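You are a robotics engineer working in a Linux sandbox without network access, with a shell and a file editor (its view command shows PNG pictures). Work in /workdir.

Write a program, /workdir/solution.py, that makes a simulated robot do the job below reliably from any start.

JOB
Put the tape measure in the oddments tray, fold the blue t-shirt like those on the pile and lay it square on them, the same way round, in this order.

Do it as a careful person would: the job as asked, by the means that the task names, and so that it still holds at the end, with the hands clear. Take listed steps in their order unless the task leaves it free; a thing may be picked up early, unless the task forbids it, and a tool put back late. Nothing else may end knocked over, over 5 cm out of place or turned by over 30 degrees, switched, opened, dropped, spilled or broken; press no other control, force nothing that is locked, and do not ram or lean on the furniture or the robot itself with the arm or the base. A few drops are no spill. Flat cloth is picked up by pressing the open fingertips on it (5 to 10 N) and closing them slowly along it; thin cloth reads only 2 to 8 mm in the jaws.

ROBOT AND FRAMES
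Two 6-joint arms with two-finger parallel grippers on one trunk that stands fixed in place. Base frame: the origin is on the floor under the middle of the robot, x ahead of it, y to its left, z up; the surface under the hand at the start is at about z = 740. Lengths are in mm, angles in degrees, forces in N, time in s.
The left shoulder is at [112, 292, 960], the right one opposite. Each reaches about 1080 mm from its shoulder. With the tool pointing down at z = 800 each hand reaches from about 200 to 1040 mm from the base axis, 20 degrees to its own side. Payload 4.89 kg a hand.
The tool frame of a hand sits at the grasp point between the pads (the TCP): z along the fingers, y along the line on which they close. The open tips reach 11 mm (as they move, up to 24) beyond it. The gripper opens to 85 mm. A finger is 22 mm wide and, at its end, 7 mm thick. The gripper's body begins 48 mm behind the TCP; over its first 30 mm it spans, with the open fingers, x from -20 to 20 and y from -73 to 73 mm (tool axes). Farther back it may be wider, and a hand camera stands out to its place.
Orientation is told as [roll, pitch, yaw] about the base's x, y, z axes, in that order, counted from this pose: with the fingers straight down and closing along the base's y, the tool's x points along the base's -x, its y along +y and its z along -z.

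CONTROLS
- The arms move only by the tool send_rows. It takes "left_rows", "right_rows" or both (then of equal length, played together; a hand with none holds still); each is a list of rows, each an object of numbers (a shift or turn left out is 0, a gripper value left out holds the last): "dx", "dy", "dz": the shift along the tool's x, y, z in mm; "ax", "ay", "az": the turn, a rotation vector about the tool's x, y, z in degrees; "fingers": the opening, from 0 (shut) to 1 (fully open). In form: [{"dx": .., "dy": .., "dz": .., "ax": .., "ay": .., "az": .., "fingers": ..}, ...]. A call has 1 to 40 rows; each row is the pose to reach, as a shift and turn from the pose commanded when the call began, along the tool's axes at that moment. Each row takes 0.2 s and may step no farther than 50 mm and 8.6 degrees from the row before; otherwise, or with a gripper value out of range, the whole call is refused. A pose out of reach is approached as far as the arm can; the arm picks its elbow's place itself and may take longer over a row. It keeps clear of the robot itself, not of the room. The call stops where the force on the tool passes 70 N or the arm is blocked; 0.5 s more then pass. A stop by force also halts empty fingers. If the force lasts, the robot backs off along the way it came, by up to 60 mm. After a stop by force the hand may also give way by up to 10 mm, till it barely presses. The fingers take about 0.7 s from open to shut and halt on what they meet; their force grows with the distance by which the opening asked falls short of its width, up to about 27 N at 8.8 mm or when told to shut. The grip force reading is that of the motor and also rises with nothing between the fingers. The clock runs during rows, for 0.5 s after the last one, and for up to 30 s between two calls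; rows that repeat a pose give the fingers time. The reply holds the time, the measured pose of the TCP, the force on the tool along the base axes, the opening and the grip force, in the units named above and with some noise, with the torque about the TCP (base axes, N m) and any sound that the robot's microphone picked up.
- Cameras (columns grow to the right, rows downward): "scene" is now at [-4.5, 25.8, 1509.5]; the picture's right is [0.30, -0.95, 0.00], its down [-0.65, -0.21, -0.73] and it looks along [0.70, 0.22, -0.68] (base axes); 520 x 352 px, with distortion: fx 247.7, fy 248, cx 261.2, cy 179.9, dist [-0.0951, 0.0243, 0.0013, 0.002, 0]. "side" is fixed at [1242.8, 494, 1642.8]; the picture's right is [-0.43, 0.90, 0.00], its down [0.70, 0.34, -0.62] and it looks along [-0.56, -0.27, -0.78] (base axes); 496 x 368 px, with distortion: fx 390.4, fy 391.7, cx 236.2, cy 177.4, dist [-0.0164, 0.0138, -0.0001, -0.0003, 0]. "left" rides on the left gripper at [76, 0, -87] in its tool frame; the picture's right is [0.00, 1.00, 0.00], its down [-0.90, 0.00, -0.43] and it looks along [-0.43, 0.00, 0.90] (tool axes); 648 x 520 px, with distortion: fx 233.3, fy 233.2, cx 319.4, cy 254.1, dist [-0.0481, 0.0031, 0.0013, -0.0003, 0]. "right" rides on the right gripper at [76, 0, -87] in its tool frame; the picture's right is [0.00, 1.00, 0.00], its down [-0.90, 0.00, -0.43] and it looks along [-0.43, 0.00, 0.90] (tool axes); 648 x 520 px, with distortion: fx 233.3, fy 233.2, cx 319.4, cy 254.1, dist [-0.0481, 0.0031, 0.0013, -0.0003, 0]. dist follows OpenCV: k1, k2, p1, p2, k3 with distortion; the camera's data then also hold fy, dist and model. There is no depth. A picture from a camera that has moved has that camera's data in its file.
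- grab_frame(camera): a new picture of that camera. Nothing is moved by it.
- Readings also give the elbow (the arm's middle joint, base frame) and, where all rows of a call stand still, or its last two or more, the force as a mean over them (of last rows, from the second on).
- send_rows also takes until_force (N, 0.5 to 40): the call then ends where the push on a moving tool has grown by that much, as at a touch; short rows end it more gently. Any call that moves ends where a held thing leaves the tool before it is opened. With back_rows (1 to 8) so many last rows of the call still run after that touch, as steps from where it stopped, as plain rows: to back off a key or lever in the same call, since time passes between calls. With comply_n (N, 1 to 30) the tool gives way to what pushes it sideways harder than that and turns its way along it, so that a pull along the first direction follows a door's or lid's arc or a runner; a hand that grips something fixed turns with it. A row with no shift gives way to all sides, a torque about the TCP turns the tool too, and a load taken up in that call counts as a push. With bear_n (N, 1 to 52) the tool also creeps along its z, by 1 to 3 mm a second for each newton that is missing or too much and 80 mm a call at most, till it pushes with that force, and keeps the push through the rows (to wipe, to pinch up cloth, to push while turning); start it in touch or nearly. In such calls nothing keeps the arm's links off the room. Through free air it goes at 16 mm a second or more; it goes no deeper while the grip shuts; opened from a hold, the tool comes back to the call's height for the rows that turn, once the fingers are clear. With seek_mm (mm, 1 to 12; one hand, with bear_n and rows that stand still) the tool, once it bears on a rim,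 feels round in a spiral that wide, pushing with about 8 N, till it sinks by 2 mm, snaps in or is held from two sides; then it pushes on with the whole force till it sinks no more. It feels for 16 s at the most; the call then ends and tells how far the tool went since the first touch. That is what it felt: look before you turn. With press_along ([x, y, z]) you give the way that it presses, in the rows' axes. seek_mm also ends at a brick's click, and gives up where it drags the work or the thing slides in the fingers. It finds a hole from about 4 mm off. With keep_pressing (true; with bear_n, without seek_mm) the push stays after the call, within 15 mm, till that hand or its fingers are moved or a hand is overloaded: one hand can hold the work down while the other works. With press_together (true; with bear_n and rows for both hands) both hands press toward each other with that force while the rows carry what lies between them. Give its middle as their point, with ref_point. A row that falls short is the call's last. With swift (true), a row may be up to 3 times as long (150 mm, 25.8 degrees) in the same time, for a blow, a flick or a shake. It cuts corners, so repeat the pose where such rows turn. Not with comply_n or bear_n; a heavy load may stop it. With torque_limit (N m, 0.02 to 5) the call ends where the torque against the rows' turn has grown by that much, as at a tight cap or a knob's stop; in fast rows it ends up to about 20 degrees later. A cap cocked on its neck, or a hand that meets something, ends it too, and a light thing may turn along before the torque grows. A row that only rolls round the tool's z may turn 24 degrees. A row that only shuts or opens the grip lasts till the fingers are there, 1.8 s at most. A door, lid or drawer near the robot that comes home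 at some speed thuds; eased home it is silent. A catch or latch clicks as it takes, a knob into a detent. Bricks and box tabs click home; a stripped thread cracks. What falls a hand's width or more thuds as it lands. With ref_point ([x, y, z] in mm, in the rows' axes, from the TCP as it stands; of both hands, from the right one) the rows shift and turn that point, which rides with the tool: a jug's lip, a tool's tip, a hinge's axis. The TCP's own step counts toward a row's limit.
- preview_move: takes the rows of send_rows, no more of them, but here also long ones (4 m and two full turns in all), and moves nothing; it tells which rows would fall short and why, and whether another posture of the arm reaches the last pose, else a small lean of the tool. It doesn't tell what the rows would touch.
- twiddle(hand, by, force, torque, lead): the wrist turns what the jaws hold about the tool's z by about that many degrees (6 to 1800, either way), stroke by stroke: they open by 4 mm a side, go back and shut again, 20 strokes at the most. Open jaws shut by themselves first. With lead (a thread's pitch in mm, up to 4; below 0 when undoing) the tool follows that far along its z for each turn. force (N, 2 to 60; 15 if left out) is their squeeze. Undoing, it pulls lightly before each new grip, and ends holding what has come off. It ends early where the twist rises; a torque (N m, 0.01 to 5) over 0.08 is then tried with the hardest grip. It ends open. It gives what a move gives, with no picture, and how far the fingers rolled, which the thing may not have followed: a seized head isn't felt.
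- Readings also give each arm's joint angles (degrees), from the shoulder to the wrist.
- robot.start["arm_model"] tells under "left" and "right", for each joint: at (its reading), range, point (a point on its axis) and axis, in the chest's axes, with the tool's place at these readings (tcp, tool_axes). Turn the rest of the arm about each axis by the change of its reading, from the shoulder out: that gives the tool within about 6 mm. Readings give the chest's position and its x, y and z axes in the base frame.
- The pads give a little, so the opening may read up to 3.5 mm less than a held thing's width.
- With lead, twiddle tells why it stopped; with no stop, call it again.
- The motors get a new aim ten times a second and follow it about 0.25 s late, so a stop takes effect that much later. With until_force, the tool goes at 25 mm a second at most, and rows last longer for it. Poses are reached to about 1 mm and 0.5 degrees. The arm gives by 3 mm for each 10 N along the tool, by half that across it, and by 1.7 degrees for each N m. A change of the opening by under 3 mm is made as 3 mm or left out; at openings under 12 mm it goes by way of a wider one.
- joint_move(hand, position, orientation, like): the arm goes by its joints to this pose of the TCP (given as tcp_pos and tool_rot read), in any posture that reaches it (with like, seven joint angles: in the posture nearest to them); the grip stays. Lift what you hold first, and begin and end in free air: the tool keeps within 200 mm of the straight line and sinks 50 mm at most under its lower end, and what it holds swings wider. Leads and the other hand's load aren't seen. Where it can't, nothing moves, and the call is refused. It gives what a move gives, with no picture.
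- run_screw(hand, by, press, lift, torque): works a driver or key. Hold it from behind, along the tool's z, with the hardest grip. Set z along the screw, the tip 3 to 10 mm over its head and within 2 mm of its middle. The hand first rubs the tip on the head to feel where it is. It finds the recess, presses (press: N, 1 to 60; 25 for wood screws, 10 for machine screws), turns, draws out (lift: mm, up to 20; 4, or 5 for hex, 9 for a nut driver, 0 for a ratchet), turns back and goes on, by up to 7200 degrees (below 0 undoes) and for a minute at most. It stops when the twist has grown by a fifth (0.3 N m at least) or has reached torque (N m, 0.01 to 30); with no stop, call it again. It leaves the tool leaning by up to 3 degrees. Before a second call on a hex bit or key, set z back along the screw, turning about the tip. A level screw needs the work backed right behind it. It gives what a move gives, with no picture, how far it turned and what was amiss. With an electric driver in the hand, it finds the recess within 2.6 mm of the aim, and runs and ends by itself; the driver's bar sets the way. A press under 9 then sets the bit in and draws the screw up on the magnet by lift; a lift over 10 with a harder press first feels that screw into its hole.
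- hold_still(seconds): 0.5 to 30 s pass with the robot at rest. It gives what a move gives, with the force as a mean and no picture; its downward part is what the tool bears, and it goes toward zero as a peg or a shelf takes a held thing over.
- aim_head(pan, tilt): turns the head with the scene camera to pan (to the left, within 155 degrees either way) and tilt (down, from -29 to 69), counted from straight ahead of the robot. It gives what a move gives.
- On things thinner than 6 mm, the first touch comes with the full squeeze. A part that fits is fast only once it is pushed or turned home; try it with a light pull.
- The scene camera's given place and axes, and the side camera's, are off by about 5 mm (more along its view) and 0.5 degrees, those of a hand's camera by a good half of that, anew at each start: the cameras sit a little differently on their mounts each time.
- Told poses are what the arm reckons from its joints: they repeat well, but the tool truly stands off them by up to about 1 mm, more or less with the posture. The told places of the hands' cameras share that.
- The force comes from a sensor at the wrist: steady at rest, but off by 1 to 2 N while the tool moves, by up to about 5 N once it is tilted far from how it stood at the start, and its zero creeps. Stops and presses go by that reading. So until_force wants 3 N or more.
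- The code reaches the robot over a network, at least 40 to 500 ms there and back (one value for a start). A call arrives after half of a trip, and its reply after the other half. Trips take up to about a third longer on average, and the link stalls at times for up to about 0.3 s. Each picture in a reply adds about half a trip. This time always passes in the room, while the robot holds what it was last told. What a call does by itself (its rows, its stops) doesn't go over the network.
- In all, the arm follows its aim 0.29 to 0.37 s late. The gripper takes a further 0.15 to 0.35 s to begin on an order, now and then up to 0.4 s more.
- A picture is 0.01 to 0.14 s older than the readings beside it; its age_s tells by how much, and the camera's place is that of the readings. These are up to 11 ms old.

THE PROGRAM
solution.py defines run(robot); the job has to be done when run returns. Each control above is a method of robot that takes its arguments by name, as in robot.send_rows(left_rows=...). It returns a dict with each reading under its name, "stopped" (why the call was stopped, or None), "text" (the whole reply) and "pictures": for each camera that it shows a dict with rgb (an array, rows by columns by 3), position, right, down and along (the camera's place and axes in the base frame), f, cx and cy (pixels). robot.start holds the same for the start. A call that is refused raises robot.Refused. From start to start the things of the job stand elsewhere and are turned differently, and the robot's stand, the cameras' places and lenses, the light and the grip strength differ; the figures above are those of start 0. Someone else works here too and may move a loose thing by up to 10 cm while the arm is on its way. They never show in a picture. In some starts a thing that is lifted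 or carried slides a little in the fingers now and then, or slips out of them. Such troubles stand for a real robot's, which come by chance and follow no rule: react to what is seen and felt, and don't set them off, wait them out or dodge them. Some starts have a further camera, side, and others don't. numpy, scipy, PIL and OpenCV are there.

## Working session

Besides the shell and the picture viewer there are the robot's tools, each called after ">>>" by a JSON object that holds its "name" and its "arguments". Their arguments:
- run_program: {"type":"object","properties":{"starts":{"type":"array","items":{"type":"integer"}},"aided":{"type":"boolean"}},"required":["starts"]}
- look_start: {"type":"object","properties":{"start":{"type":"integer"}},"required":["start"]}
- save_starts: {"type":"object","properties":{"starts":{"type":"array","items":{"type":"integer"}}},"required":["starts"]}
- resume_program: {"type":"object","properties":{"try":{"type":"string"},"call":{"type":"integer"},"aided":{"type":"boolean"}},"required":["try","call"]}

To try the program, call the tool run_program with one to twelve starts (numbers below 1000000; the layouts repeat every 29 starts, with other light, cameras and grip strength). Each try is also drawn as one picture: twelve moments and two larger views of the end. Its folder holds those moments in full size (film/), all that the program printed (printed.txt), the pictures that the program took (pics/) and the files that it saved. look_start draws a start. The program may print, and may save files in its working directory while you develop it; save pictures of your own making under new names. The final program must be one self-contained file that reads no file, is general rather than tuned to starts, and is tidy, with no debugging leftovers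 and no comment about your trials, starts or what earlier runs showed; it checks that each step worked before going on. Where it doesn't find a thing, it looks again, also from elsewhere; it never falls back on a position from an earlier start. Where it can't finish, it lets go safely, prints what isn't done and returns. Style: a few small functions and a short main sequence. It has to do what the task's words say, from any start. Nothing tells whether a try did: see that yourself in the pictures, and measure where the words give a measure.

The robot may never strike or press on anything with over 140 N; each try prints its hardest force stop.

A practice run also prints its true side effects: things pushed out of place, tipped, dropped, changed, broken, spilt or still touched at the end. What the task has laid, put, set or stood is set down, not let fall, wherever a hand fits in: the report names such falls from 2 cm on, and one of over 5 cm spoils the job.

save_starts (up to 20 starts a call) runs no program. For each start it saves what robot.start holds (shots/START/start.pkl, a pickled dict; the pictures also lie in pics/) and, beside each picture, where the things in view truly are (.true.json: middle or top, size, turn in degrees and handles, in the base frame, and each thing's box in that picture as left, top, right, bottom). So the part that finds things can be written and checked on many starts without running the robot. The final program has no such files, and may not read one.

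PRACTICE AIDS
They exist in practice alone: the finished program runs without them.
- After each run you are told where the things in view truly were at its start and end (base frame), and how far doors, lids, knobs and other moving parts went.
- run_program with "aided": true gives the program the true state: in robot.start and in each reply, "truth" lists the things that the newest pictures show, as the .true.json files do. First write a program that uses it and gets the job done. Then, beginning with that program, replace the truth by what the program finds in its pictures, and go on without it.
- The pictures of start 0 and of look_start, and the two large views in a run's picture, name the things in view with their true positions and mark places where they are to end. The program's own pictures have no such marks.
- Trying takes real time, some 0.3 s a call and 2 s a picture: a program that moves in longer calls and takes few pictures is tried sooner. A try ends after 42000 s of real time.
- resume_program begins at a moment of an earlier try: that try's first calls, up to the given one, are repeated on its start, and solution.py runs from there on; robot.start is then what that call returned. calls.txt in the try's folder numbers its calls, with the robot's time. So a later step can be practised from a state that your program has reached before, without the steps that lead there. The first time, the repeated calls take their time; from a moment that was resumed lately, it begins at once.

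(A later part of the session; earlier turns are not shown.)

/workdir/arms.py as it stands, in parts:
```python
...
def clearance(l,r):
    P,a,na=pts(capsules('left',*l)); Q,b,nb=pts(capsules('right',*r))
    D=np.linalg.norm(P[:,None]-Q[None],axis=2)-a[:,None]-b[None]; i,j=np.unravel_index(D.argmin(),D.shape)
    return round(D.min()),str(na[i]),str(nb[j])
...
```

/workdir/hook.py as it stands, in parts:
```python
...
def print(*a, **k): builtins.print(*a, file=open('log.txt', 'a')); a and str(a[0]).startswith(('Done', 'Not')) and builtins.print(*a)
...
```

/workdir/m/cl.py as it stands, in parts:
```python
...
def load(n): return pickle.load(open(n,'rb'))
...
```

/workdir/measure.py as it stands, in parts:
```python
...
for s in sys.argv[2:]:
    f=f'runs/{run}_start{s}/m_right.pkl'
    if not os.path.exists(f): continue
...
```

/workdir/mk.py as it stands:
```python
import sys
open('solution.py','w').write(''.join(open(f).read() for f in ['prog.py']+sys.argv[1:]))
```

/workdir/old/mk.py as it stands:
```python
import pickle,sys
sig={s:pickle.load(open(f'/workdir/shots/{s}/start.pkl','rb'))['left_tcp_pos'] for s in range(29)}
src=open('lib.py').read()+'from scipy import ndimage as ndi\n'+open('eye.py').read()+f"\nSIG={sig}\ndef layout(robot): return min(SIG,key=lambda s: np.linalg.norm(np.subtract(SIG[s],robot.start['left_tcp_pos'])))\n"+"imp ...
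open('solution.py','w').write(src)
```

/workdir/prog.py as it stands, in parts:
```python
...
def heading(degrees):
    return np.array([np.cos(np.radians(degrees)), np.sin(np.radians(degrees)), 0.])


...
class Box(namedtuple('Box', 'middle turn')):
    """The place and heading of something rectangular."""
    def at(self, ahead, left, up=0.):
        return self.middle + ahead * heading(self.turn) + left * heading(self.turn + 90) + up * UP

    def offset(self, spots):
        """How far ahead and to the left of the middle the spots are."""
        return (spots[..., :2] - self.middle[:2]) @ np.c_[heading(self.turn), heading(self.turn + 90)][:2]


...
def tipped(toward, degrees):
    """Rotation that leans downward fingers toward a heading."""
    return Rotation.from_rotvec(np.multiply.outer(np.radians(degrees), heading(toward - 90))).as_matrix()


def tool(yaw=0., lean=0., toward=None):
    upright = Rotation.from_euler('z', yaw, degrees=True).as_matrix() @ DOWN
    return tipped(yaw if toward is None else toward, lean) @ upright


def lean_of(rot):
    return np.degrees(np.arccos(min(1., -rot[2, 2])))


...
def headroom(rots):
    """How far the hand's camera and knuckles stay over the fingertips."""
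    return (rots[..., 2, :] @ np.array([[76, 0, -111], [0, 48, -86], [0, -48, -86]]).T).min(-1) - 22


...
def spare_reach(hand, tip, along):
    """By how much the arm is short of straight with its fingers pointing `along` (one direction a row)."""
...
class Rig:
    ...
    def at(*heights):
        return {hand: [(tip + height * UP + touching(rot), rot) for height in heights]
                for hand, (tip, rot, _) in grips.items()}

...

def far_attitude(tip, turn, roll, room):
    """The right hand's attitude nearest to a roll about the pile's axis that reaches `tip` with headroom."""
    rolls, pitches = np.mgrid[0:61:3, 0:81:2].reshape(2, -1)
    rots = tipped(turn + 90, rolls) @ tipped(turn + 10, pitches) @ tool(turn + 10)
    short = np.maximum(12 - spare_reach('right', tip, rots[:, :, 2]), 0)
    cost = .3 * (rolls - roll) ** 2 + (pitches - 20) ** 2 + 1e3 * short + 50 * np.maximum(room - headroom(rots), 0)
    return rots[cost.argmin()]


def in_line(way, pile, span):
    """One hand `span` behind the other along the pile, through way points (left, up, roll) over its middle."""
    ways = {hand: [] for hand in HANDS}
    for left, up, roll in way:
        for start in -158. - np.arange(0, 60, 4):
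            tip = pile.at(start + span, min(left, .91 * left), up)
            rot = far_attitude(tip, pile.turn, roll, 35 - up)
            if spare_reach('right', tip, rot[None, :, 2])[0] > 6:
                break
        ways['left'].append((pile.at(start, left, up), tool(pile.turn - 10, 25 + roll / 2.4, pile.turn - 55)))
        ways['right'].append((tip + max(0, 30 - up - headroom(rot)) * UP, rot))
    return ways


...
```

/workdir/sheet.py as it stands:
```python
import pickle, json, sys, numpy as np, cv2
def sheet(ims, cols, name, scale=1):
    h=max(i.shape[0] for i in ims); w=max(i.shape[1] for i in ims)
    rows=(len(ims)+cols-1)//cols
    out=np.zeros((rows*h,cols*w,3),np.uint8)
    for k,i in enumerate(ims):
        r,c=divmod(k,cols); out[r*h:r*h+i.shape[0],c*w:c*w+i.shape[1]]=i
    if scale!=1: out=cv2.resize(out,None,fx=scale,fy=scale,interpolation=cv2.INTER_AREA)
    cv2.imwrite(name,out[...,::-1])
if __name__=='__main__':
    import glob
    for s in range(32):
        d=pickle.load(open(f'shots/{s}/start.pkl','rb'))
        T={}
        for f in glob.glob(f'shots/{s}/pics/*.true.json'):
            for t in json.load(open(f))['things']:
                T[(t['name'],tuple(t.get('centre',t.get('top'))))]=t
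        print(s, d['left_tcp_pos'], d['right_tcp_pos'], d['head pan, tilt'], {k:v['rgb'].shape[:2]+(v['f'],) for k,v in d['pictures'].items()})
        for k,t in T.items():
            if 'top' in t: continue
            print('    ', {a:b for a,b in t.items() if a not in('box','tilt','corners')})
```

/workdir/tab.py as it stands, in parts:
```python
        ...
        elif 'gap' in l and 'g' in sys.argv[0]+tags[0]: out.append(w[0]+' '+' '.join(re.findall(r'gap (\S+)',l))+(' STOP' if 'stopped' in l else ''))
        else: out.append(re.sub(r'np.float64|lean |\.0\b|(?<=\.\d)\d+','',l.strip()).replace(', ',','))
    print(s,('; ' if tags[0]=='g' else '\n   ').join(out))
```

```bash
cd /workdir; cat > tmp4.py <<'E'
import pickle,numpy as np,arms,prog
from prog import *
P=pickle.load(open('piles.pkl','rb'))
W=[(35,510,37),(35,480,37),(-58,389,37),(-150,298,30)]
for s in (27,20):
    pc,py,e=P[s]; pile=Box(pc,py); w=in_line(W,pile,296)
    for (l,up,roll),(f,rf),(g,rg) in zip(W,w['left'],w['right']):
        print(s,(l,up),'now',arms.clearance(arms.at(f,rf),arms.at(g,rg)), 'along',rg[:,2].round(2), 'g',g.round(),'f',f.round())
        o=[]
        for r in range(0,76,15):
            for p in np.arange(0,85,1.):
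                rot=(tipped(py+90,r)@tipped(py+10,p)@tool(py+10))
                if spare_reach('right',g,rot[None,:,2])[0]>12:
                    c=arms.clearance(arms.at(f,rf),arms.at(g,rot)); o.append('r%d p%d lean %d: %d %s/%s'%(r,p,lean_of(rot),*c)); break
        print('    ',' | '.join(o))
E
python3 tmp4.py
```

```text
27 (35, 510) now (32, 'f2', 'w3') along [ 0.81  0.58 -0.12] g [1038.  -84. 1289.] f [ 756. -173. 1289.]
     r0 p74 lean 74: -7 f2/w2 | r15 p73 lean 76: 11 f2/w2 | r30 p73 lean 80: 29 f2/w2 | r45 p75 lean 86: 31 f2/w3 | r60 p78 lean 92: 25 f2/w3 | r75 p80 lean 96: 24 f2/w3
27 (35, 480) now (44, 'f2', 'w2') along [ 0.74  0.63 -0.24] g [1038.  -84. 1259.] f [ 756. -173. 1259.]
     r0 p67 lean 67: -20 f2/w2 | r15 p67 lean 70: 7 f2/w2 | r30 p66 lean 74: 34 f2/w2 | r45 p67 lean 80: 56 f2/w2 | r60 p71 lean 88: 51 f2/w3 | r75 p74 lean 95: 43 f2/w3
27 (-58, 389) now (-3, 'f2', 'w2') along [ 0.68  0.55 -0.49] g [1066. -169. 1168.] f [ 785. -261. 1168.]
     r0 p56 lean 56: -22 f2/w2 | r15 p56 lean 59: -8 f2/w2 | r30 p57 lean 66: 21 f2/w2 | r45 p60 lean 75: 60 f2/w2 | r60 p68 lean 87: 60 f2/w3 | r75 p74 lean 95: 41 f2/w3
27 (-150, 298) now (-2, 'f2', 'w2') along [ 0.65  0.57 -0.5 ] g [1095. -256. 1077.] f [ 813. -348. 1077.]
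     r0 p51 lean 51: -10 link/w2 | r15 p53 lean 56: -4 f2/w2 | r30 p56 lean 65: 10 f2/w2 | r45 p67 lean 80: 49 f2/w2 | r60 p83 lean 95: 10 f2/w3
20 (35, 510) now (18, 'f2', 'w3') along [ 0.89  0.45 -0.07] g [1057. -111. 1289.] f [ 767. -167. 1289.]
     r0 p79 lean 79: 1 f2/w2 | r15 p78 lean 80: 12 f2/w2 | r30 p77 lean 83: 20 f2/w3 | r45 p79 lean 89: 18 f2/w3
20 (35, 480) now (44, 'f2', 'w2') along [ 0.82  0.53 -0.21] g [1057. -111. 1259.] f [ 767. -167. 1259.]
     r0 p71 lean 71: -9 f2/w2 | r15 p69 lean 72: 12 f2/w2 | r30 p68 lean 75: 36 f2/w2 | r45 p68 lean 81: 54 f2/w2 | r60 p71 lean 88: 51 f2/w3 | r75 p76 lean 95: 36 f2/w3
20 (-58, 389) now (45, 'f2', 'w2') along [ 0.69  0.61 -0.39] g [1075. -199. 1168.] f [ 785. -259. 1168.]
     r0 p56 lean 55: -19 f2/w2 | r15 p55 lean 58: 1 f2/w2 | r30 p54 lean 63: 31 f2/w2 | r45 p55 lean 72: 68 f2/w2 | r60 p61 lean 83: 86 f2/w2 | r75 p68 lean 93: 64 f2/w3
20 (-150, 298) now (26, 'f2', 'w2') along [ 0.65  0.58 -0.49] g [1094. -289. 1077.] f [ 804. -349. 1077.]
     r0 p48 lean 48: -5 link/w2 | r15 p49 lean 53: 14 f2/w2 | r30 p50 lean 60: 26 f2/w2 | r45 p53 lean 70: 57 f2/w2 | r60 p66 lean 86: 67 f2/w3 | r75 p75 lean 95: 36 f2/w3
```

```bash
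cd /workdir; cat > tmp4.py <<'E'
import pickle,numpy as np,arms,prog
from prog import *
P=pickle.load(open('piles.pkl','rb'))
W=[(70,300,32),(35,510,37),(35,480,37),(-58,389,37),(-150,298,30),(0,148,20),(138,22,8)]
def fa(tip, turn, roll, room):
    rolls, pitches = np.mgrid[0:61:3, 0:81:2].reshape(2, -1)
    rots = tipped(turn + 90, rolls) @ tipped(turn + 10, pitches) @ tool(turn + 10)
    short = np.maximum(12 - spare_reach('right', tip, rots[:, :, 2]), 0)
    cost = .3 * (rolls - roll) ** 2 + (pitches - 20) ** 2 + 1e3 * short + 50 * np.maximum(room - headroom(rots), 0)
    cost+= 1e3*np.maximum(min(roll+K*turn, C+2*turn)-rolls,0)*(roll>25)
    return rots[cost.argmin()]
prog.far_attitude=fa
for K,C in ((.5,10),):
  for s in (27,0,20,22,11,16,9,10,8):
    pc,py,e=P[s]; pile=Box(pc,py); w=in_line(W,pile,296)
    o=[]
    for (l,up,_),(f,rf),(g,rg) in zip(W,w['left'],w['right']):
        f=f+30*np.clip((up-389)/100,0,1)*heading(py+90)*0
        o.append('%4d lean %2d back %2d'%(arms.clearance(arms.at(f,rf),arms.at(g,rg))[0],lean_of(rg),-158-pile.offset(f)[0]))
    print(s,' |'.join(o))
E
python3 tmp4.py
```

```text
27   81 lean 61 back  0 |  28 lean 87 back  0 |  56 lean 82 back  0 |  64 lean 78 back  0 |  38 lean 72 back  0 |  46 lean 44 back  0 |  53 lean 34 back  0
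0   99 lean 63 back  0 |  56 lean 82 back  0 |  70 lean 78 back  0 |  68 lean 74 back  0 |  30 lean 68 back  0 |  61 lean 40 back  0 |  71 lean 30 back  0
20   76 lean 59 back  0 |  18 lean 86 back  0 |  44 lean 77 back  0 |  45 lean 66 back  0 |  36 lean 63 back  0 |  52 lean 44 back  0 |  48 lean 39 back  0
22  110 lean 56 back  0 |  53 lean 71 back  0 |  62 lean 68 back  0 |  72 lean 64 back  0 |  55 lean 57 back  0 |  80 lean 37 back  0 |  74 lean 30 back  0
11  123 lean 45 back  0 | 101 lean 68 back  0 | 133 lean 71 back  0 | 111 lean 57 back  0 |  86 lean 45 back  0 | 119 lean 31 back  0 |  97 lean 26 back  0
16  137 lean 45 back  0 | 130 lean 71 back  0 | 111 lean 63 back  0 | 116 lean 56 back  0 |  91 lean 43 back  0 | 118 lean 31 back  0 | 114 lean 23 back  0
9  113 lean 64 back  0 |  71 lean 86 back 16 |  70 lean 84 back  3 | 127 lean 63 back  0 | 124 lean 48 back  0 | 117 lean 45 back  0 |  98 lean 59 back 16
10  142 lean 57 back  0 | 112 lean 78 back  0 | 106 lean 70 back  0 | 133 lean 62 back  0 | 103 lean 43 back  0 | 114 lean 36 back  0 |  91 lean 42 back  0
8  141 lean 62 back  0 |  67 lean 82 back  0 |  98 lean 76 back  0 | 134 lean 63 back  0 | 112 lean 45 back  0 | 116 lean 39 back  0 | 103 lean 54 back  0
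```

```bash
cd /workdir; python3 - <<'E'
s=open('prog.py').read()
old=s[s.index("def far_attitude"):s.index("def in_line")]
new='''def far_attitude(tip, turn, roll, room):
    """The right hand's attitude that reaches `tip` with headroom, rolled so that its wrist passes the left hand."""
    rolls, pitches = np.mgrid[0:61:3, 0:81:2].reshape(2, -1)
    rots = tipped(turn + 90, rolls) @ tipped(turn + 10, pitches) @ tool(turn + 10)
    crowded = max(turn, 0)
    cost = (.3 + crowded / 6) * (rolls - roll * (1 + crowded / 55)) ** 2 + (pitches - 20) ** 2
    short = np.maximum(12 - spare_reach('right', tip, rots[:, :, 2]), 0)
    return rots[np.argmin(cost + 1e3 * short + 50 * np.maximum(room - headroom(rots), 0))]


'''
open('prog.py','w').write(s.replace(old,new))
E
python3 tmp3.py | grep -v ' 60 '; python3 fake.py $(seq 0 28) | cut -c1-220
```

```text
20 0   81 lean 61 back  0 |  19 lean 86 back  0 |  54 lean 81 back  0 |  52 lean 68 back  0 |  36 lean 63 back  0 |  57 lean 45 back  0 |  48 lean 39 back  0
22 0  110 lean 56 back  0 |  71 lean 75 back  0 |  78 lean 71 back  0 |  72 lean 64 back  0 |  55 lean 57 back  0 |  84 lean 39 back  0 |  74 lean 30 back  0
9 0  113 lean 64 back  0 |  71 lean 86 back 16 |  70 lean 84 back  3 | 127 lean 63 back  0 | 124 lean 48 back  0 | 117 lean 45 back  0 |  98 lean 59 back 16
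10 0  142 lean 57 back  0 | 112 lean 78 back  0 | 106 lean 70 back  0 | 133 lean 62 back  0 | 103 lean 43 back  0 | 114 lean 36 back  0 |  91 lean 42 back  0
8 0  141 lean 62 back  0 |  67 lean 82 back  0 |  98 lean 76 back  0 | 134 lean 63 back  0 | 112 lean 45 back  0 | 116 lean 39 back  0 | 103 lean 54 back  0
  start 0 call 18 ['spread', 'carry', 'go'] clear (312, 'link', 'link') slack (1, 'right') low (905, 'upper') q7 23
  start 0 call 37 ['stack', 'carry', 'go'] clear (33, 'f2', 'w2') slack (13, 'right') low (836, 'cam') q7 48
Done: the tape measure is in the tray and the t-shirt lies folded on the pile.
0 t 100 ['spread lean 0 0', 'double lean 0 0', 'stack lean 17 15']
  start 1 call 18 ['spread', 'carry', 'go'] clear (311, 'link', 'link') slack (2, 'right') low (905, 'upper') q7 22
Done: the tape measure is in the tray and the t-shirt lies folded on the pile.
1 t 101 ['spread lean 0 1', 'double lean 0 0', 'stack lean 17 15']
Done: the tape measure is in the tray and the t-shirt lies folded on the pile.
2 t 101 ['spread lean 0 19', 'double lean 0 0', 'stack lean 17 27']
Done: the tape measure is in the tray and the t-shirt lies folded on the pile.
3 t 100 ['spread lean 0 13', 'double lean 0 0', 'stack lean 17 20']
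Done: the tape measure is in the tray and the t-shirt lies folded on the pile.
4 t 100 ['spread lean 0 2', 'double lean 0 0', 'stack lean 17 22']
  start 5 call 18 ['spread', 'carry', 'go'] clear (312, 'link', 'link') slack (2, 'right') low (905, 'upper') q7 23
Done: the tape measure is in the tray and the t-shirt lies folded on the pile.
5 t 99 ['spread lean 0 0', 'double lean 0 0', 'stack lean 17 15']
Done: the tape measure is in the tray and the t-shirt lies folded on the pile.
6 t 101 ['spread lean 0 14', 'double lean 0 0', 'stack lean 17 22']
  start 7 call 18 ['spread', 'carry', 'go'] clear (310, 'link', 'link') slack (1, 'right') low (905, 'upper') q7 20
Done: the tape measure is in the tray and the t-shirt lies folded on the pile.
7 t 100 ['spread lean 0 0', 'double lean 0 0', 'stack lean 17 15']
  start 8 call 18 ['spread', 'carry', 'go'] clear (315, 'link', 'link') slack (2, 'right') low (905, 'upper') q7 26
Done: the tape measure is in the tray and the t-shirt lies folded on the pile.
8 t 100 ['spread lean 0 0', 'double lean 0 0', 'stack lean 17 20']
Done: the tape measure is in the tray and the t-shirt lies folded on the pile.
9 t 118 ['spread lean 0 0', 'double lean 0 0', 'stack lean 17 27']
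Done: the tape measure is in the tray and the t-shirt lies folded on the pile.
10 t 100 ['spread lean 0 8', 'double lean 0 0', 'stack lean 17 25']
  start 11 call 18 ['spread', 'carry', 'go'] clear (313, 'link', 'link') slack (2, 'right') low (905, 'upper') q7 24
Done: the tape measure is in the tray and the t-shirt lies folded on the pile.
11 t 100 ['spread lean 0 0', 'double lean 0 0', 'stack lean 17 17']
  start 12 call 18 ['spread', 'carry', 'go'] clear (314, 'link', 'link') slack (2, 'right') low (905, 'upper') q7 26
Done: the tape measure is in the tray and the t-shirt lies folded on the pile.
12 t 101 ['spread lean 0 11', 'double lean 0 0', 'stack lean 17 21']
  start 13 call 18 ['spread', 'carry', 'go'] clear (313, 'link', 'link') slack (2, 'right') low (905, 'upper') q7 24
Done: the tape measure is in the tray and the t-shirt lies folded on the pile.
13 t 100 ['spread lean 0 6', 'double lean 0 0', 'stack lean 17 15']
  start 14 call 18 ['spread', 'carry', 'go'] clear (273, 'elbow', 'w2') slack (2, 'right') low (905, 'upper') q7 31
  start 14 call 32 ['stack', 'pick_up', 'pinch', 'go'] clear (49, 'body', 'w2') slack (10, 'right') low (781, 'cam') q7 16
  start 14 call 33 ['stack', 'pick_up', 'pinch'] clear (49, 'body', 'w2') slack (10, 'right') low (781, 'cam') q7 16
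Done: the tape measure is in the tray and the t-shirt lies folded on the pile.
14 t 101 ['spread lean 0 9', 'double lean 0 3', 'stack lean 17 34']
Done: the tape measure is in the tray and the t-shirt lies folded on the pile.
15 t 100 ['spread lean 0 7', 'double lean 0 0', 'stack lean 17 22']
Done: the tape measure is in the tray and the t-shirt lies folded on the pile.
16 t 99 ['spread lean 0 0', 'double lean 0 0', 'stack lean 17 23']
  start 17 call 18 ['spread', 'carry', 'go'] clear (313, 'link', 'link') slack (1, 'right') low (905, 'upper') q7 23
Done: the tape measure is in the tray and the t-shirt lies folded on the pile.
17 t 100 ['spread lean 0 12', 'double lean 0 0', 'stack lean 17 17']
Done: the tape measure is in the tray and the t-shirt lies folded on the pile.
18 t 100 ['spread lean 0 0', 'double lean 0 0', 'stack lean 17 15']
  start 19 call 18 ['spread', 'carry', 'go'] clear (295, 'elbow', 'w2') slack (1, 'right') low (905, 'upper') q7 30
Done: the tape measure is in the tray and the t-shirt lies folded on the pile.
19 t 100 ['spread lean 0 21', 'double lean 0 0', 'stack lean 17 30']
  start 20 call 35 ['stack', 'carry', 'go'] clear (19, 'f2', 'w3') slack (11, 'left') low (858, 'cam') q7 37
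  start 20 call 36 ['stack', 'carry', 'go'] clear (29, 'f2', 'w3') slack (10, 'left') low (905, 'upper') q7 42
Done: the tape measure is in the tray and the t-shirt lies folded on the pile.
20 t 100 ['spread lean 0 0', 'double lean 0 0', 'stack lean 17 27']
  start 21 call 18 ['spread', 'carry', 'go'] clear (314, 'link', 'link') slack (2, 'right') low (905, 'upper') q7 26
Done: the tape measure is in the tray and the t-shirt lies folded on the pile.
21 t 100 ['spread lean 0 0', 'double lean 0 0', 'stack lean 17 18']
  start 22 call 18 ['spread', 'carry', 'go'] clear (311, 'link', 'link') slack (1, 'right') low (905, 'upper') q7 21
Done: the tape measure is in the tray and the t-shirt lies folded on the pile.
22 t 100 ['spread lean 0 9', 'double lean 0 0', 'stack lean 17 15']
Done: the tape measure is in the tray and the t-shirt lies folded on the pile.
23 t 100 ['spread lean 0 4', 'double lean 0 0', 'stack lean 17 22']
Done: the tape measure is in the tray and the t-shirt lies folded on the pile.
24 t 100 ['spread lean 0 0', 'double lean 0 0', 'stack lean 17 22']
Done: the tape measure is in the tray and the t-shirt lies folded on the pile.
25 t 100 ['spread lean 0 6', 'double lean 0 0', 'stack lean 17 25']
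Done: the tape measure is in the tray and the t-shirt lies folded on the pile.
26 t 100 ['spread lean 0 3', 'double lean 0 0', 'stack lean 17 19']
  start 27 call 45 ['stack', 'carry', 'go'] clear (28, 'f2', 'w3') slack (13, 'left') low (851, 'cam') q7 46
  start 27 call 46 ['stack', 'carry', 'go'] clear (25, 'f2', 'w2') slack (10, 'left') low (905, 'upper') q7 48
  start 27 call 47 ['stack', 'carry', 'go'] clear (22, 'f2', 'w2') slack (15, 'right') low (827, 'cam') q7 48
Done: the tape measure is in the tray and the t-shirt lies folded on the pile.
27 t 118 ['spread lean 0 0', 'double lean 0 0', 'stack lean 17 31']
  start 28 call 18 ['spread', 'carry', 'go'] clear (312, 'link', 'link') slack (1, 'right') low (905, 'upper') q7 23
Done: the tape measure is in the tray and the t-shirt lies folded on the pile.
28 t 101 ['spread lean 0 0', 'double lean 0 0', 'stack lean 17 15']
```

```bash
cd /workdir; python3 mk.py hook.py; python3 -c "import solution"
```

```text
(no output)
```

>>> {"name": "run_program", "arguments": {"starts": [58,85,67,72,76,77,78,80,74,60,64,70], "aided": true}}

```text
start 58: the program ran to its end; ended at 163 s after 65 calls; force stops 0; side effects: none; picture: runs/012_start58/film.png
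truly, at the start (base frame, mm): tape measure middle [867.0, -169.0, 790.0], turned -124.0 degrees; oddments tray top [700.0, 640.0, 744.0], turned -90.0 degrees; blue works t-shirt middle [940.0, 234.0, 759.0], its own corners (two of the hem, then the upper outer ends) [[830.0, 503.0, 742.0], [837.0, 32.0, 742.0], [1053.0, 230.0, 775.0], [1056.0, 219.0, 769.0]], the middle of its top edge [709.0, 161.0, 757.0], 34% lying open; oddments tray middle [700.0, 640.0, 752.0], turned -90.0 degrees
truly, at the end (base frame, mm): blue works t-shirt middle [897.0, -166.0, 791.0], its own corners (two of the hem, then the upper outer ends) [[1020.0, -68.0, 781.0], [1078.0, -172.0, 781.0], [959.0, -148.0, 780.0], [936.0, -178.0, 796.0]], the middle of its top edge [1061.0, -103.0, 782.0], 29% lying open; folded works t-shirt middle [907.0, -162.0, 769.0], turned -72.0 degrees; folded works t-shirt middle [911.0, -169.0, 749.0], turned -75.0 degrees
Done: the tape measure is in the tray and the t-shirt lies folded on the pile.

start 85: the program ran to its end; ended at 172 s after 88 calls; force stops 0; side effects: none; picture: runs/012_start85/film.png
truly, at the start (base frame, mm): tape measure middle [912.0, -169.0, 790.0], turned -123.0 degrees; oddments tray top [750.0, 640.0, 744.0], turned -90.0 degrees; blue works t-shirt middle [898.0, 213.0, 759.0], its own corners (two of the hem, then the upper outer ends) [[790.0, 484.0, 742.0], [792.0, 13.0, 742.0], [1011.0, 209.0, 775.0], [1014.0, 198.0, 769.0]], the middle of its top edge [666.0, 143.0, 757.0], 34% lying open; oddments tray middle [750.0, 640.0, 752.0], turned -90.0 degrees
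truly, at the end (base frame, mm): blue works t-shirt middle [953.0, -162.0, 793.0], its own corners (two of the hem, then the upper outer ends) [[1053.0, 17.0, 772.0], [1098.0, -133.0, 781.0], [994.0, -160.0, 780.0], [987.0, -151.0, 794.0]], the middle of its top edge [1121.0, -103.0, 785.0], 30% lying open; folded works t-shirt middle [951.0, -166.0, 769.0], turned -73.0 degrees; folded works t-shirt middle [955.0, -172.0, 749.0], turned -76.0 degrees
Done: the tape measure is in the tray and the t-shirt lies folded on the pile.

start 67: the program ran to its end; ended at 200 s after 87 calls; force stops 0; side effects: none; picture: runs/012_start67/film.png
truly, at the start (base frame, mm): tape measure middle [898.0, -166.0, 790.0], turned -147.0 degrees; oddments tray top [750.0, 640.0, 744.0], turned -90.0 degrees; blue works t-shirt middle [946.0, 217.0, 759.0], its own corners (two of the hem, then the upper outer ends) [[847.0, 491.0, 742.0], [835.0, 20.0, 742.0], [1059.0, 210.0, 775.0], [1062.0, 198.0, 769.0]], the middle of its top edge [713.0, 154.0, 757.0], 34% lying open; folded works t-shirt middle [937.0, -175.0, 769.0], turned -96.0 degrees; folded works t-shirt middle [941.0, -189.0, 749.0], turned -98.0 degrees
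truly, at the end (base frame, mm): blue works t-shirt middle [922.0, -162.0, 792.0], its own corners (two of the hem, then the upper outer ends) [[1096.0, -44.0, 780.0], [1080.0, -206.0, 781.0], [972.0, -175.0, 780.0], [960.0, -180.0, 799.0]], the middle of its top edge [1089.0, -174.0, 785.0], 28% lying open; folded works t-shirt middle [937.0, -175.0, 769.0], turned -96.0 degrees; folded works t-shirt middle [941.0, -189.0, 749.0], turned -98.0 degrees
Done: the tape measure is in the tray and the t-shirt lies folded on the pile.

start 72: the program ran to its end; ended at 85 s after 42 calls; force stops 0; side effects: none; picture: runs/012_start72/film.png
truly, at the start (base frame, mm): tape measure middle [832.0, -35.0, 790.0], turned -148.0 degrees; oddments tray top [700.0, 740.0, 744.0], turned -90.0 degrees; blue works t-shirt middle [925.0, 337.0, 759.0], its own corners (two of the hem, then the upper outer ends) [[852.0, 619.0, 742.0], [795.0, 152.0, 742.0], [1036.0, 318.0, 775.0], [1038.0, 307.0, 769.0]], the middle of its top edge [686.0, 296.0, 757.0], 34% lying open; oddments tray middle [700.0, 740.0, 752.0], turned -90.0 degrees
truly, at the end (base frame, mm): tape measure middle [698.0, 744.0, 755.0], turned -72.0 degrees; oddments tray top [700.0, 740.0, 744.0], turned -90.0 degrees; blue works t-shirt middle [746.0, 381.0, 727.0], its own corners (two of the hem, then the upper outer ends) [[587.0, 606.0, 546.0], [582.0, 139.0, 563.0], [811.0, 137.0, 741.0], [922.0, 626.0, 741.0]], the middle of its top edge [692.0, 414.0, 742.0], 45% lying open; folded works t-shirt middle [870.0, -45.0, 769.0], turned -96.0 degrees; folded works t-shirt middle [874.0, -58.0, 749.0], turned -99.0 degrees
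Not done: fold the t-shirt and lay it square on the pile (the lettering cannot be made out).

start 76: the program ran to its end; ended at 125 s after 64 calls; force stops 0; side effects: none; picture: runs/012_start76/film.png
truly, at the start (base frame, mm): tape measure middle [792.0, -153.0, 790.0], turned -150.0 degrees; oddments tray top [700.0, 640.0, 744.0], turned -90.0 degrees; blue works t-shirt middle [857.0, 220.0, 759.0], its own corners (two of the hem, then the upper outer ends) [[744.0, 489.0, 742.0], [757.0, 18.0, 742.0], [971.0, 218.0, 775.0], [974.0, 207.0, 769.0]], the middle of its top edge [628.0, 144.0, 757.0], 34% lying open; oddments tray middle [700.0, 640.0, 752.0], turned -90.0 degrees
truly, at the end (base frame, mm): tape measure middle [700.0, 646.0, 755.0], turned -69.0 degrees; oddments tray top [700.0, 640.0, 744.0], turned -90.0 degrees; blue works t-shirt middle [819.0, -170.0, 790.0], its own corners (two of the hem, then the upper outer ends) [[992.0, -105.0, 781.0], [968.0, -242.0, 781.0], [866.0, -176.0, 780.0], [854.0, -192.0, 794.0]], the middle of its top edge [994.0, -182.0, 781.0], 30% lying open; folded works t-shirt middle [830.0, -164.0, 769.0], turned -99.0 degrees; folded works t-shirt middle [833.0, -175.0, 749.0], turned -101.0 degrees
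Done: the tape measure is in the tray and the t-shirt lies folded on the pile.

start 77: the program ran to its end; ended at 65 s after 33 calls; force stops 0; side effects: none; picture: runs/012_start77/film.png
truly, at the start (base frame, mm): tape measure middle [791.0, -56.0, 790.0], turned -145.0 degrees; oddments tray top [700.0, 740.0, 744.0], turned -90.0 degrees; blue works t-shirt middle [957.0, 347.0, 759.0], its own corners (two of the hem, then the upper outer ends) [[814.0, 601.0, 742.0], [880.0, 134.0, 742.0], [1070.0, 358.0, 775.0], [1074.0, 347.0, 769.0]], the middle of its top edge [738.0, 246.0, 757.0], 34% lying open; oddments tray middle [700.0, 740.0, 752.0], turned -90.0 degrees
truly, at the end (base frame, mm): tape measure middle [697.0, 747.0, 755.0], turned -66.0 degrees; oddments tray top [700.0, 740.0, 744.0], turned -90.0 degrees; blue works t-shirt middle [958.0, 346.0, 759.0], its own corners (two of the hem, then the upper outer ends) [[815.0, 604.0, 742.0], [877.0, 139.0, 742.0], [1070.0, 357.0, 775.0], [1075.0, 347.0, 770.0]], the middle of its top edge [743.0, 240.0, 758.0], 33% lying open; oddments tray middle [700.0, 740.0, 752.0], turned -90.0 degrees; folded works t-shirt middle [830.0, -63.0, 769.0], turned -93.0 degrees; folded works t-shirt middle [835.0, -76.0, 749.0], turned -96.0 degrees
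Not done: fold the t-shirt and lay it square on the pile (an arm fell short of its goal).

start 78: the program ran to its end; ended at 83 s after 42 calls; force stops 0; side effects: none; picture: runs/012_start78/film.png
truly, at the start (base frame, mm): tape measure middle [882.0, -158.0, 790.0], turned -129.0 degrees; oddments tray top [750.0, 640.0, 744.0], turned -90.0 degrees; blue works t-shirt middle [896.0, 221.0, 759.0], its own corners (two of the hem, then the upper outer ends) [[808.0, 499.0, 742.0], [776.0, 29.0, 742.0], [1008.0, 209.0, 775.0], [1010.0, 198.0, 769.0]], the middle of its top edge [660.0, 167.0, 757.0], 34% lying open; oddments tray middle [750.0, 640.0, 752.0], turned -90.0 degrees
truly, at the end (base frame, mm): tape measure middle [753.0, 641.0, 755.0], turned -48.0 degrees; oddments tray top [750.0, 640.0, 744.0], turned -90.0 degrees; blue works t-shirt middle [801.0, 248.0, 725.0], its own corners (two of the hem, then the upper outer ends) [[639.0, 460.0, 529.0], [644.0, 0.0, 561.0], [879.0, -9.0, 741.0], [976.0, 512.0, 741.0]], the middle of its top edge [785.0, 285.0, 742.0], 47% lying open; folded works t-shirt middle [922.0, -154.0, 769.0], turned -77.0 degrees; folded works t-shirt middle [927.0, -156.0, 749.0], turned -80.0 degrees
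Not done: fold the t-shirt and lay it square on the pile (the lettering cannot be made out).

start 80: the program ran to its end; ended at 129 s after 65 calls; force stops 0; side effects: none; picture: runs/012_start80/film.png
truly, at the start (base frame, mm): tape measure middle [862.0, -181.0, 790.0], turned -129.0 degrees; oddments tray top [750.0, 640.0, 744.0], turned -90.0 degrees; blue works t-shirt middle [951.0, 287.0, 759.0], its own corners (two of the hem, then the upper outer ends) [[836.0, 555.0, 742.0], [851.0, 84.0, 742.0], [1064.0, 286.0, 775.0], [1067.0, 275.0, 769.0]], the middle of its top edge [721.0, 210.0, 757.0], 34% lying open; oddments tray middle [750.0, 640.0, 752.0], turned -90.0 degrees; folded works t-shirt middle [902.0, -177.0, 769.0], turned -78.0 degrees; folded works t-shirt middle [907.0, -179.0, 749.0], turned -80.0 degrees
truly, at the end (base frame, mm): tape measure middle [751.0, 641.0, 755.0], turned -47.0 degrees; oddments tray top [750.0, 640.0, 744.0], turned -90.0 degrees; blue works t-shirt middle [872.0, -182.0, 795.0], its own corners (two of the hem, then the upper outer ends) [[995.0, -94.0, 781.0], [931.0, -138.0, 791.0], [937.0, -174.0, 780.0], [932.0, -183.0, 809.0]], the middle of its top edge [1054.0, -135.0, 781.0], 30% lying open; folded works t-shirt middle [902.0, -177.0, 769.0], turned -78.0 degrees; folded works t-shirt middle [907.0, -179.0, 749.0], turned -80.0 degrees
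Done: the tape measure is in the tray and the t-shirt lies folded on the pile.

start 74: the program ran to its end; ended at 194 s after 90 calls; force stops 0; side effects: none; picture: runs/012_start74/film.png
truly, at the start (base frame, mm): tape measure middle [850.0, -192.0, 790.0], turned -135.0 degrees; oddments tray top [750.0, 640.0, 744.0], turned -90.0 degrees; blue works t-shirt middle [912.0, 243.0, 759.0], its own corners (two of the hem, then the upper outer ends) [[821.0, 519.0, 742.0], [795.0, 49.0, 742.0], [1025.0, 231.0, 775.0], [1027.0, 220.0, 769.0]], the middle of its top edge [677.0, 186.0, 757.0], 35% lying open; oddments tray middle [750.0, 640.0, 752.0], turned -90.0 degrees
truly, at the end (base frame, mm): tape measure middle [750.0, 645.0, 755.0], turned -56.0 degrees; oddments tray top [750.0, 640.0, 744.0], turned -90.0 degrees; blue works t-shirt middle [815.0, -216.0, 794.0], its own corners (two of the hem, then the upper outer ends) [[717.0, -284.0, 787.0], [782.0, -168.0, 781.0], [930.0, -183.0, 782.0], [861.0, -221.0, 802.0]], the middle of its top edge [1037.0, -170.0, 781.0], 31% lying open; folded works t-shirt middle [890.0, -192.0, 769.0], turned -84.0 degrees; folded works t-shirt middle [895.0, -194.0, 749.0], turned -86.0 degrees
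Not done: fold the t-shirt and lay it square on the pile (it does not lie square on the pile).

start 60: the program ran to its end; ended at 132 s after 64 calls; force stops 0; side effects: none; picture: runs/012_start60/film.png
truly, at the start (base frame, mm): tape measure middle [834.0, -80.0, 790.0], turned -137.0 degrees; oddments tray top [700.0, 740.0, 744.0], turned -90.0 degrees; blue works t-shirt middle [928.0, 385.0, 759.0], its own corners (two of the hem, then the upper outer ends) [[796.0, 645.0, 742.0], [841.0, 176.0, 742.0], [1041.0, 392.0, 775.0], [1045.0, 381.0, 769.0]], the middle of its top edge [704.0, 294.0, 757.0], 34% lying open; oddments tray middle [700.0, 740.0, 752.0], turned -90.0 degrees; folded works t-shirt middle [874.0, -82.0, 769.0], turned -86.0 degrees; folded works t-shirt middle [879.0, -86.0, 749.0], turned -89.0 degrees
truly, at the end (base frame, mm): tape measure middle [704.0, 743.0, 755.0], turned -60.0 degrees; blue works t-shirt middle [870.0, -74.0, 792.0], its own corners (two of the hem, then the upper outer ends) [[1025.0, 18.0, 781.0], [1023.0, -64.0, 780.0], [933.0, -80.0, 784.0], [900.0, -89.0, 804.0]], the middle of its top edge [1042.0, -58.0, 795.0], 27% lying open; folded works t-shirt middle [874.0, -82.0, 769.0], turned -86.0 degrees; folded works t-shirt middle [879.0, -86.0, 749.0], turned -89.0 degrees
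Done: the tape measure is in the tray and the t-shirt lies folded on the pile.

start 64: the program ran to its end; ended at 161 s after 75 calls; force stops 0; side effects: none; picture: runs/012_start64/film.png
truly, at the start (base frame, mm): tape measure middle [823.0, -107.0, 790.0], turned -141.0 degrees; oddments tray top [700.0, 740.0, 744.0], turned -90.0 degrees; blue works t-shirt middle [953.0, 327.0, 759.0], its own corners (two of the hem, then the upper outer ends) [[842.0, 596.0, 742.0], [850.0, 125.0, 742.0], [1066.0, 324.0, 775.0], [1069.0, 313.0, 769.0]], the middle of its top edge [723.0, 253.0, 757.0], 34% lying open; oddments tray middle [700.0, 740.0, 752.0], turned -90.0 degrees; folded works t-shirt middle [863.0, -112.0, 769.0], turned -90.0 degrees; folded works t-shirt middle [869.0, -120.0, 749.0], turned -92.0 degrees
truly, at the end (base frame, mm): tape measure middle [702.0, 744.0, 755.0], turned -61.0 degrees; oddments tray top [700.0, 740.0, 744.0], turned -90.0 degrees; blue works t-shirt middle [848.0, -110.0, 791.0], its own corners (two of the hem, then the upper outer ends) [[995.0, -51.0, 781.0], [984.0, -150.0, 781.0], [918.0, -103.0, 780.0], [878.0, -145.0, 791.0]], the middle of its top edge [1029.0, -96.0, 781.0], 29% lying open; folded works t-shirt middle [863.0, -112.0, 769.0], turned -90.0 degrees; folded works t-shirt middle [869.0, -120.0, 749.0], turned -92.0 degrees
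Done: the tape measure is in the tray and the t-shirt lies folded on the pile.

start 70: the program ran to its end; ended at 147 s after 65 calls; force stops 0; side effects: none; picture: runs/012_start70/film.png
truly, at the start (base frame, mm): tape measure middle [797.0, -111.0, 790.0], turned -139.0 degrees; oddments tray top [700.0, 740.0, 744.0], turned -90.0 degrees; blue works t-shirt middle [892.0, 383.0, 759.0], its own corners (two of the hem, then the upper outer ends) [[815.0, 664.0, 742.0], [766.0, 196.0, 742.0], [1004.0, 366.0, 775.0], [1006.0, 355.0, 769.0]], the middle of its top edge [654.0, 339.0, 757.0], 34% lying open; oddments tray middle [700.0, 740.0, 752.0], turned -90.0 degrees
truly, at the end (base frame, mm): tape measure middle [703.0, 741.0, 755.0], turned -58.0 degrees; oddments tray top [700.0, 740.0, 744.0], turned -90.0 degrees; blue works t-shirt middle [823.0, -111.0, 792.0], its own corners (two of the hem, then the upper outer ends) [[995.0, -40.0, 781.0], [966.0, -139.0, 781.0], [863.0, -101.0, 780.0], [864.0, -117.0, 795.0]], the middle of its top edge [996.0, -118.0, 785.0], 28% lying open; folded works t-shirt middle [836.0, -118.0, 769.0], turned -89.0 degrees; folded works t-shirt middle [843.0, -126.0, 749.0], turned -92.0 degrees
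Done: the tape measure is in the tray and the t-shirt lies folded on the pile.
```

```bash
cd /workdir; sed -i "s/m_right.pkl/inspect1_right.pkl/" measure.py; python3 measure.py 012 58 85 67 76 80 74 60 64 70; for s in 58 85 67 72 76 77 78 80 74 60 64 70; do echo == $s; grep -E '^#(waist|side|double|inspect|spread)' runs/012_start$s/log.txt | sed 's/Box(middle=array//g; s/np.float64//g' | cut -c1-260; done
```

```text
 58 corners -167,-131,21 |  151,-149,17 |  136, 137,32 | -180, 133,22   neck  164,   8, 3  centre  -10,   0,12  top 42.0  own  136,  54, 2 |  159, -62, 2 |   53,  -2, 1 |   22, -24,17
 85 corners -133,-124,36 |  164,-141,-7 |  150, 167, 5 | -175, 135,21   neck  180,  10, 6  centre    3,   3,14  top 55.0  own  151, 145,-7 |  150, -11, 2 |   42,  -6, 1 |   38,   3,15
 67 corners -153,-128,25 |  152,-121, 2 |  137, 162,14 | -178, 143,19   neck  151,  16, 6  centre  -16,  11,13  top 50.0  own  144, 146, 1 |  145, -15, 2 |   34,   3, 1 |   23,  -2,20
 76 corners -154,-161,16 |  160,-145,-2 |  147, 143, 8 | -178, 129,26   neck  164,   7, 2  centre   -9,  -7,11  top 44.0  own  150,  83, 2 |  148, -55, 2 |   37,  -6, 1 |   28, -23,15
 80 corners -183,-123,26 |  148,-127,13 |  130, 145,11 | -183, 143,10   neck  157,   9, 2  centre  -30,   1,16  top 48.0  own  108,  61, 2 |   36,  32,12 |   34,  -4, 1 |   28, -12,30
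 74 corners -237,-138,18 |  136,-130,11 |  136, 116,12 | -191, 140, 7   neck  148,   6, 2  centre  -77, -16,15  top 57.0  own -181, -73, 8 | -104,  35, 2 |   40,   4, 3 |  -31, -25,23
 60 corners -165,-112,32 |  160,-117,21 |  158, 148,20 | -170, 146,14   neck  169,  12,16  centre   -3,   8,13  top 51.0  own  157,  89, 2 |  149,   7, 1 |   58,  -2, 5 |   25,  -8,25
 64 corners -161,-127,31 |  156,-139,14 |  139, 141,18 | -180, 145,13   neck  166,  16, 2  centre  -15,   1,12  top 54.0  own  132,  61, 2 |  121, -37, 2 |   55,   9, 1 |   15, -33,12
 70 corners -179,-117,32 |  143,-136,13 |  156, 139,27 | -162, 150, 7   neck  159,  -2, 6  centre  -12,   7,13  top 50.0  own  160,  75, 2 |  129, -23, 2 |   27,  16, 1 |   28,   0,16
== 58
#spread  top=585 foot=371.0
#waist_grips  waist=[778.  226.8 740. ] mark=([883.3, 225. , 750. ]), turn=-3.0664901733398438)
#double  fold=[629.  -91.5 740. ] far=1047.823996768735
#side_grips  near=616.0 far=948.0 mark=([755.4, -81.4, 782. ]), turn=5.710592269897461) shoulder=913.1729908546029 hem=948.0 first=[636.   63.6 742. ] second=[923.2  63.9 742. ]
#inspect  mark=([ 877.9, -174.7,  804. ]), turn=17.65012550354004) centred=True
== 85
#spread  top=555 foot=417.0
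#waist_grips  waist=[824.  221.7 740. ] mark=([942.2, 221. , 750. ]), turn=-1.3322219848632812)
#double  fold=[675.  -96.9 740. ] far=1046.1090437485097
#side_grips  near=662.0 far=996.0 mark=([808.6, -98.3, 782. ]), turn=4.236394882202148) shoulder=969.2615877994257 hem=990.7384122005743 first=[682.   46.7 742. ] second=[975.7  44.  742. ]
#side_grips  near=662.0 far=990.0 mark=([811.6, -85.2, 782. ]), turn=6.632514476776123) shoulder=967.5505563266796 hem=990.0 first=[682.   59.8 742. ] second=[975.   61.9 742. ]
#inspect  mark=([ 939.6, -181.7,  804. ]), turn=22.833650588989258) centred=True
== 67
#spread  top=545 foot=419.0
#waist_grips  waist=[826.  235.5 740. ] mark=([936., 235., 750.]), turn=0.0)
#double  fold=[ 677.  -110.8  740. ] far=1041.5904551232397
#side_grips  near=670.0 far=982.0 mark=([ 810., -102.,  782.]), turn=0.0) shoulder=979.0 hem=982.0 first=[690.  43. 742.] second=[967.  32. 742.]
#inspect  mark=([ 904.2, -170.3,  804. ]), turn=-3.012786865234375) centred=True
== 72
#spread  top=525 foot=373.0
#waist_grips  waist=[780. 370. 740.]
#double 
== 76
#spread  top=580 foot=365.0
#waist_grips  waist=[772.  248.5 740. ] mark=([890., 250., 750.]), turn=0.0)
#double  fold=[ 623.  -102.5  740. ] far=1044.3350321769058
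#side_grips  near=608.0 far=934.0 mark=([759.3, -92.5, 782. ]), turn=2.12109637260437) shoulder=924.1317904302543 hem=927.8682095697457 first=[628.   52.5 742. ] second=[912.9  45.7 742. ]
#inspect  mark=([ 797.4, -174.6,  804. ]), turn=-7.8533172607421875) centred=True
== 77
#spread 
== 78
#spread  top=545 foot=421.0
#waist_grips  waist=[828.  233.2 740. ]
#double 
== 80
#spread  top=550 foot=421.0
#waist_grips  waist=[828.  222.1 740. ] mark=([936.3, 232. , 750. ]), turn=-1.3019485473632812)
#double  fold=[679.  -94.4 740. ] far=1046.927128422596
#side_grips  near=668.0 far=998.0 mark=([799.1, -87.2, 782. ]), turn=3.301865577697754) shoulder=961.5746578077078 hem=998.0 first=[688.   57.8 742. ] second=[971.6  53.3 742. ]
#inspect  mark=([ 868.8, -187. ,  804. ]), turn=16.60698127746582) centred=True
== 74
#spread  top=560 foot=421.0
#waist_grips  waist=[828.  191.5 740. ] mark=([933.3, 195.9, 750. ]), turn=3.7313966751098633)
#double  fold=[ 679.  -122.7  740. ] far=1037.5400425584203
#side_grips  near=672.0 far=994.0 mark=([ 808.8, -115.8,  782. ]), turn=3.012787342071533) shoulder=971.8895962912778 hem=994.0 first=[692.   29.2 742. ] second=[979.   24.1 742. ]
#inspect  mark=([ 845.5, -208.9,  804. ]), turn=14.03624439239502) centred=True
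== 60
#spread  top=560 foot=367.0
#waist_grips  waist=[774.  298.2 740. ] mark=([882., 304., 750.]), turn=-1.6846847534179688)
#double  fold=[625.  -15.1 740. ] far=1065.0
#side_grips  near=610.0 far=942.0 mark=([753.2,  -4.1, 782. ]), turn=1.9749338626861572) shoulder=918.3164176605807 hem=937.6835823394193 first=[630.  140.9 742. ] second=[922.7 133.8 742. ]
#inspect  mark=([847.7, -84.9, 804. ]), turn=8.130102157592773) centred=True
== 64
#spread  top=565 foot=369.0
#waist_grips  waist=[776. 279. 740.] mark=([884., 291., 750.]), turn=0.0)
#double  fold=[627. -48. 740.] far=1060.3694236759152
#side_grips  near=614.0 far=938.0 mark=([759., -35., 782.]), turn=0.0) shoulder=927.9999389648438 hem=936.0000610351562 first=[634. 110. 742.] second=[921.  99. 742.]
#inspect  mark=([ 834.3, -112.4,  804. ]), turn=2.8624050617218018) centred=True
== 70
#spread  top=570 foot=371.0
#waist_grips  waist=[778. 274. 740.] mark=([898., 274., 750.]), turn=0.0)
#double  fold=[629. -53. 740.] far=1059.0315310339308
#side_grips  near=618.0 far=936.0 mark=([755.3, -50. , 782. ]), turn=-1.2188644409179688) shoulder=926.6586320743208 hem=936.0 first=[638.  95. 742.] second=[921.   81.6 742. ]
#inspect  mark=([ 803.4, -126.6,  804. ]), turn=1.3971810340881348) centred=True
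```

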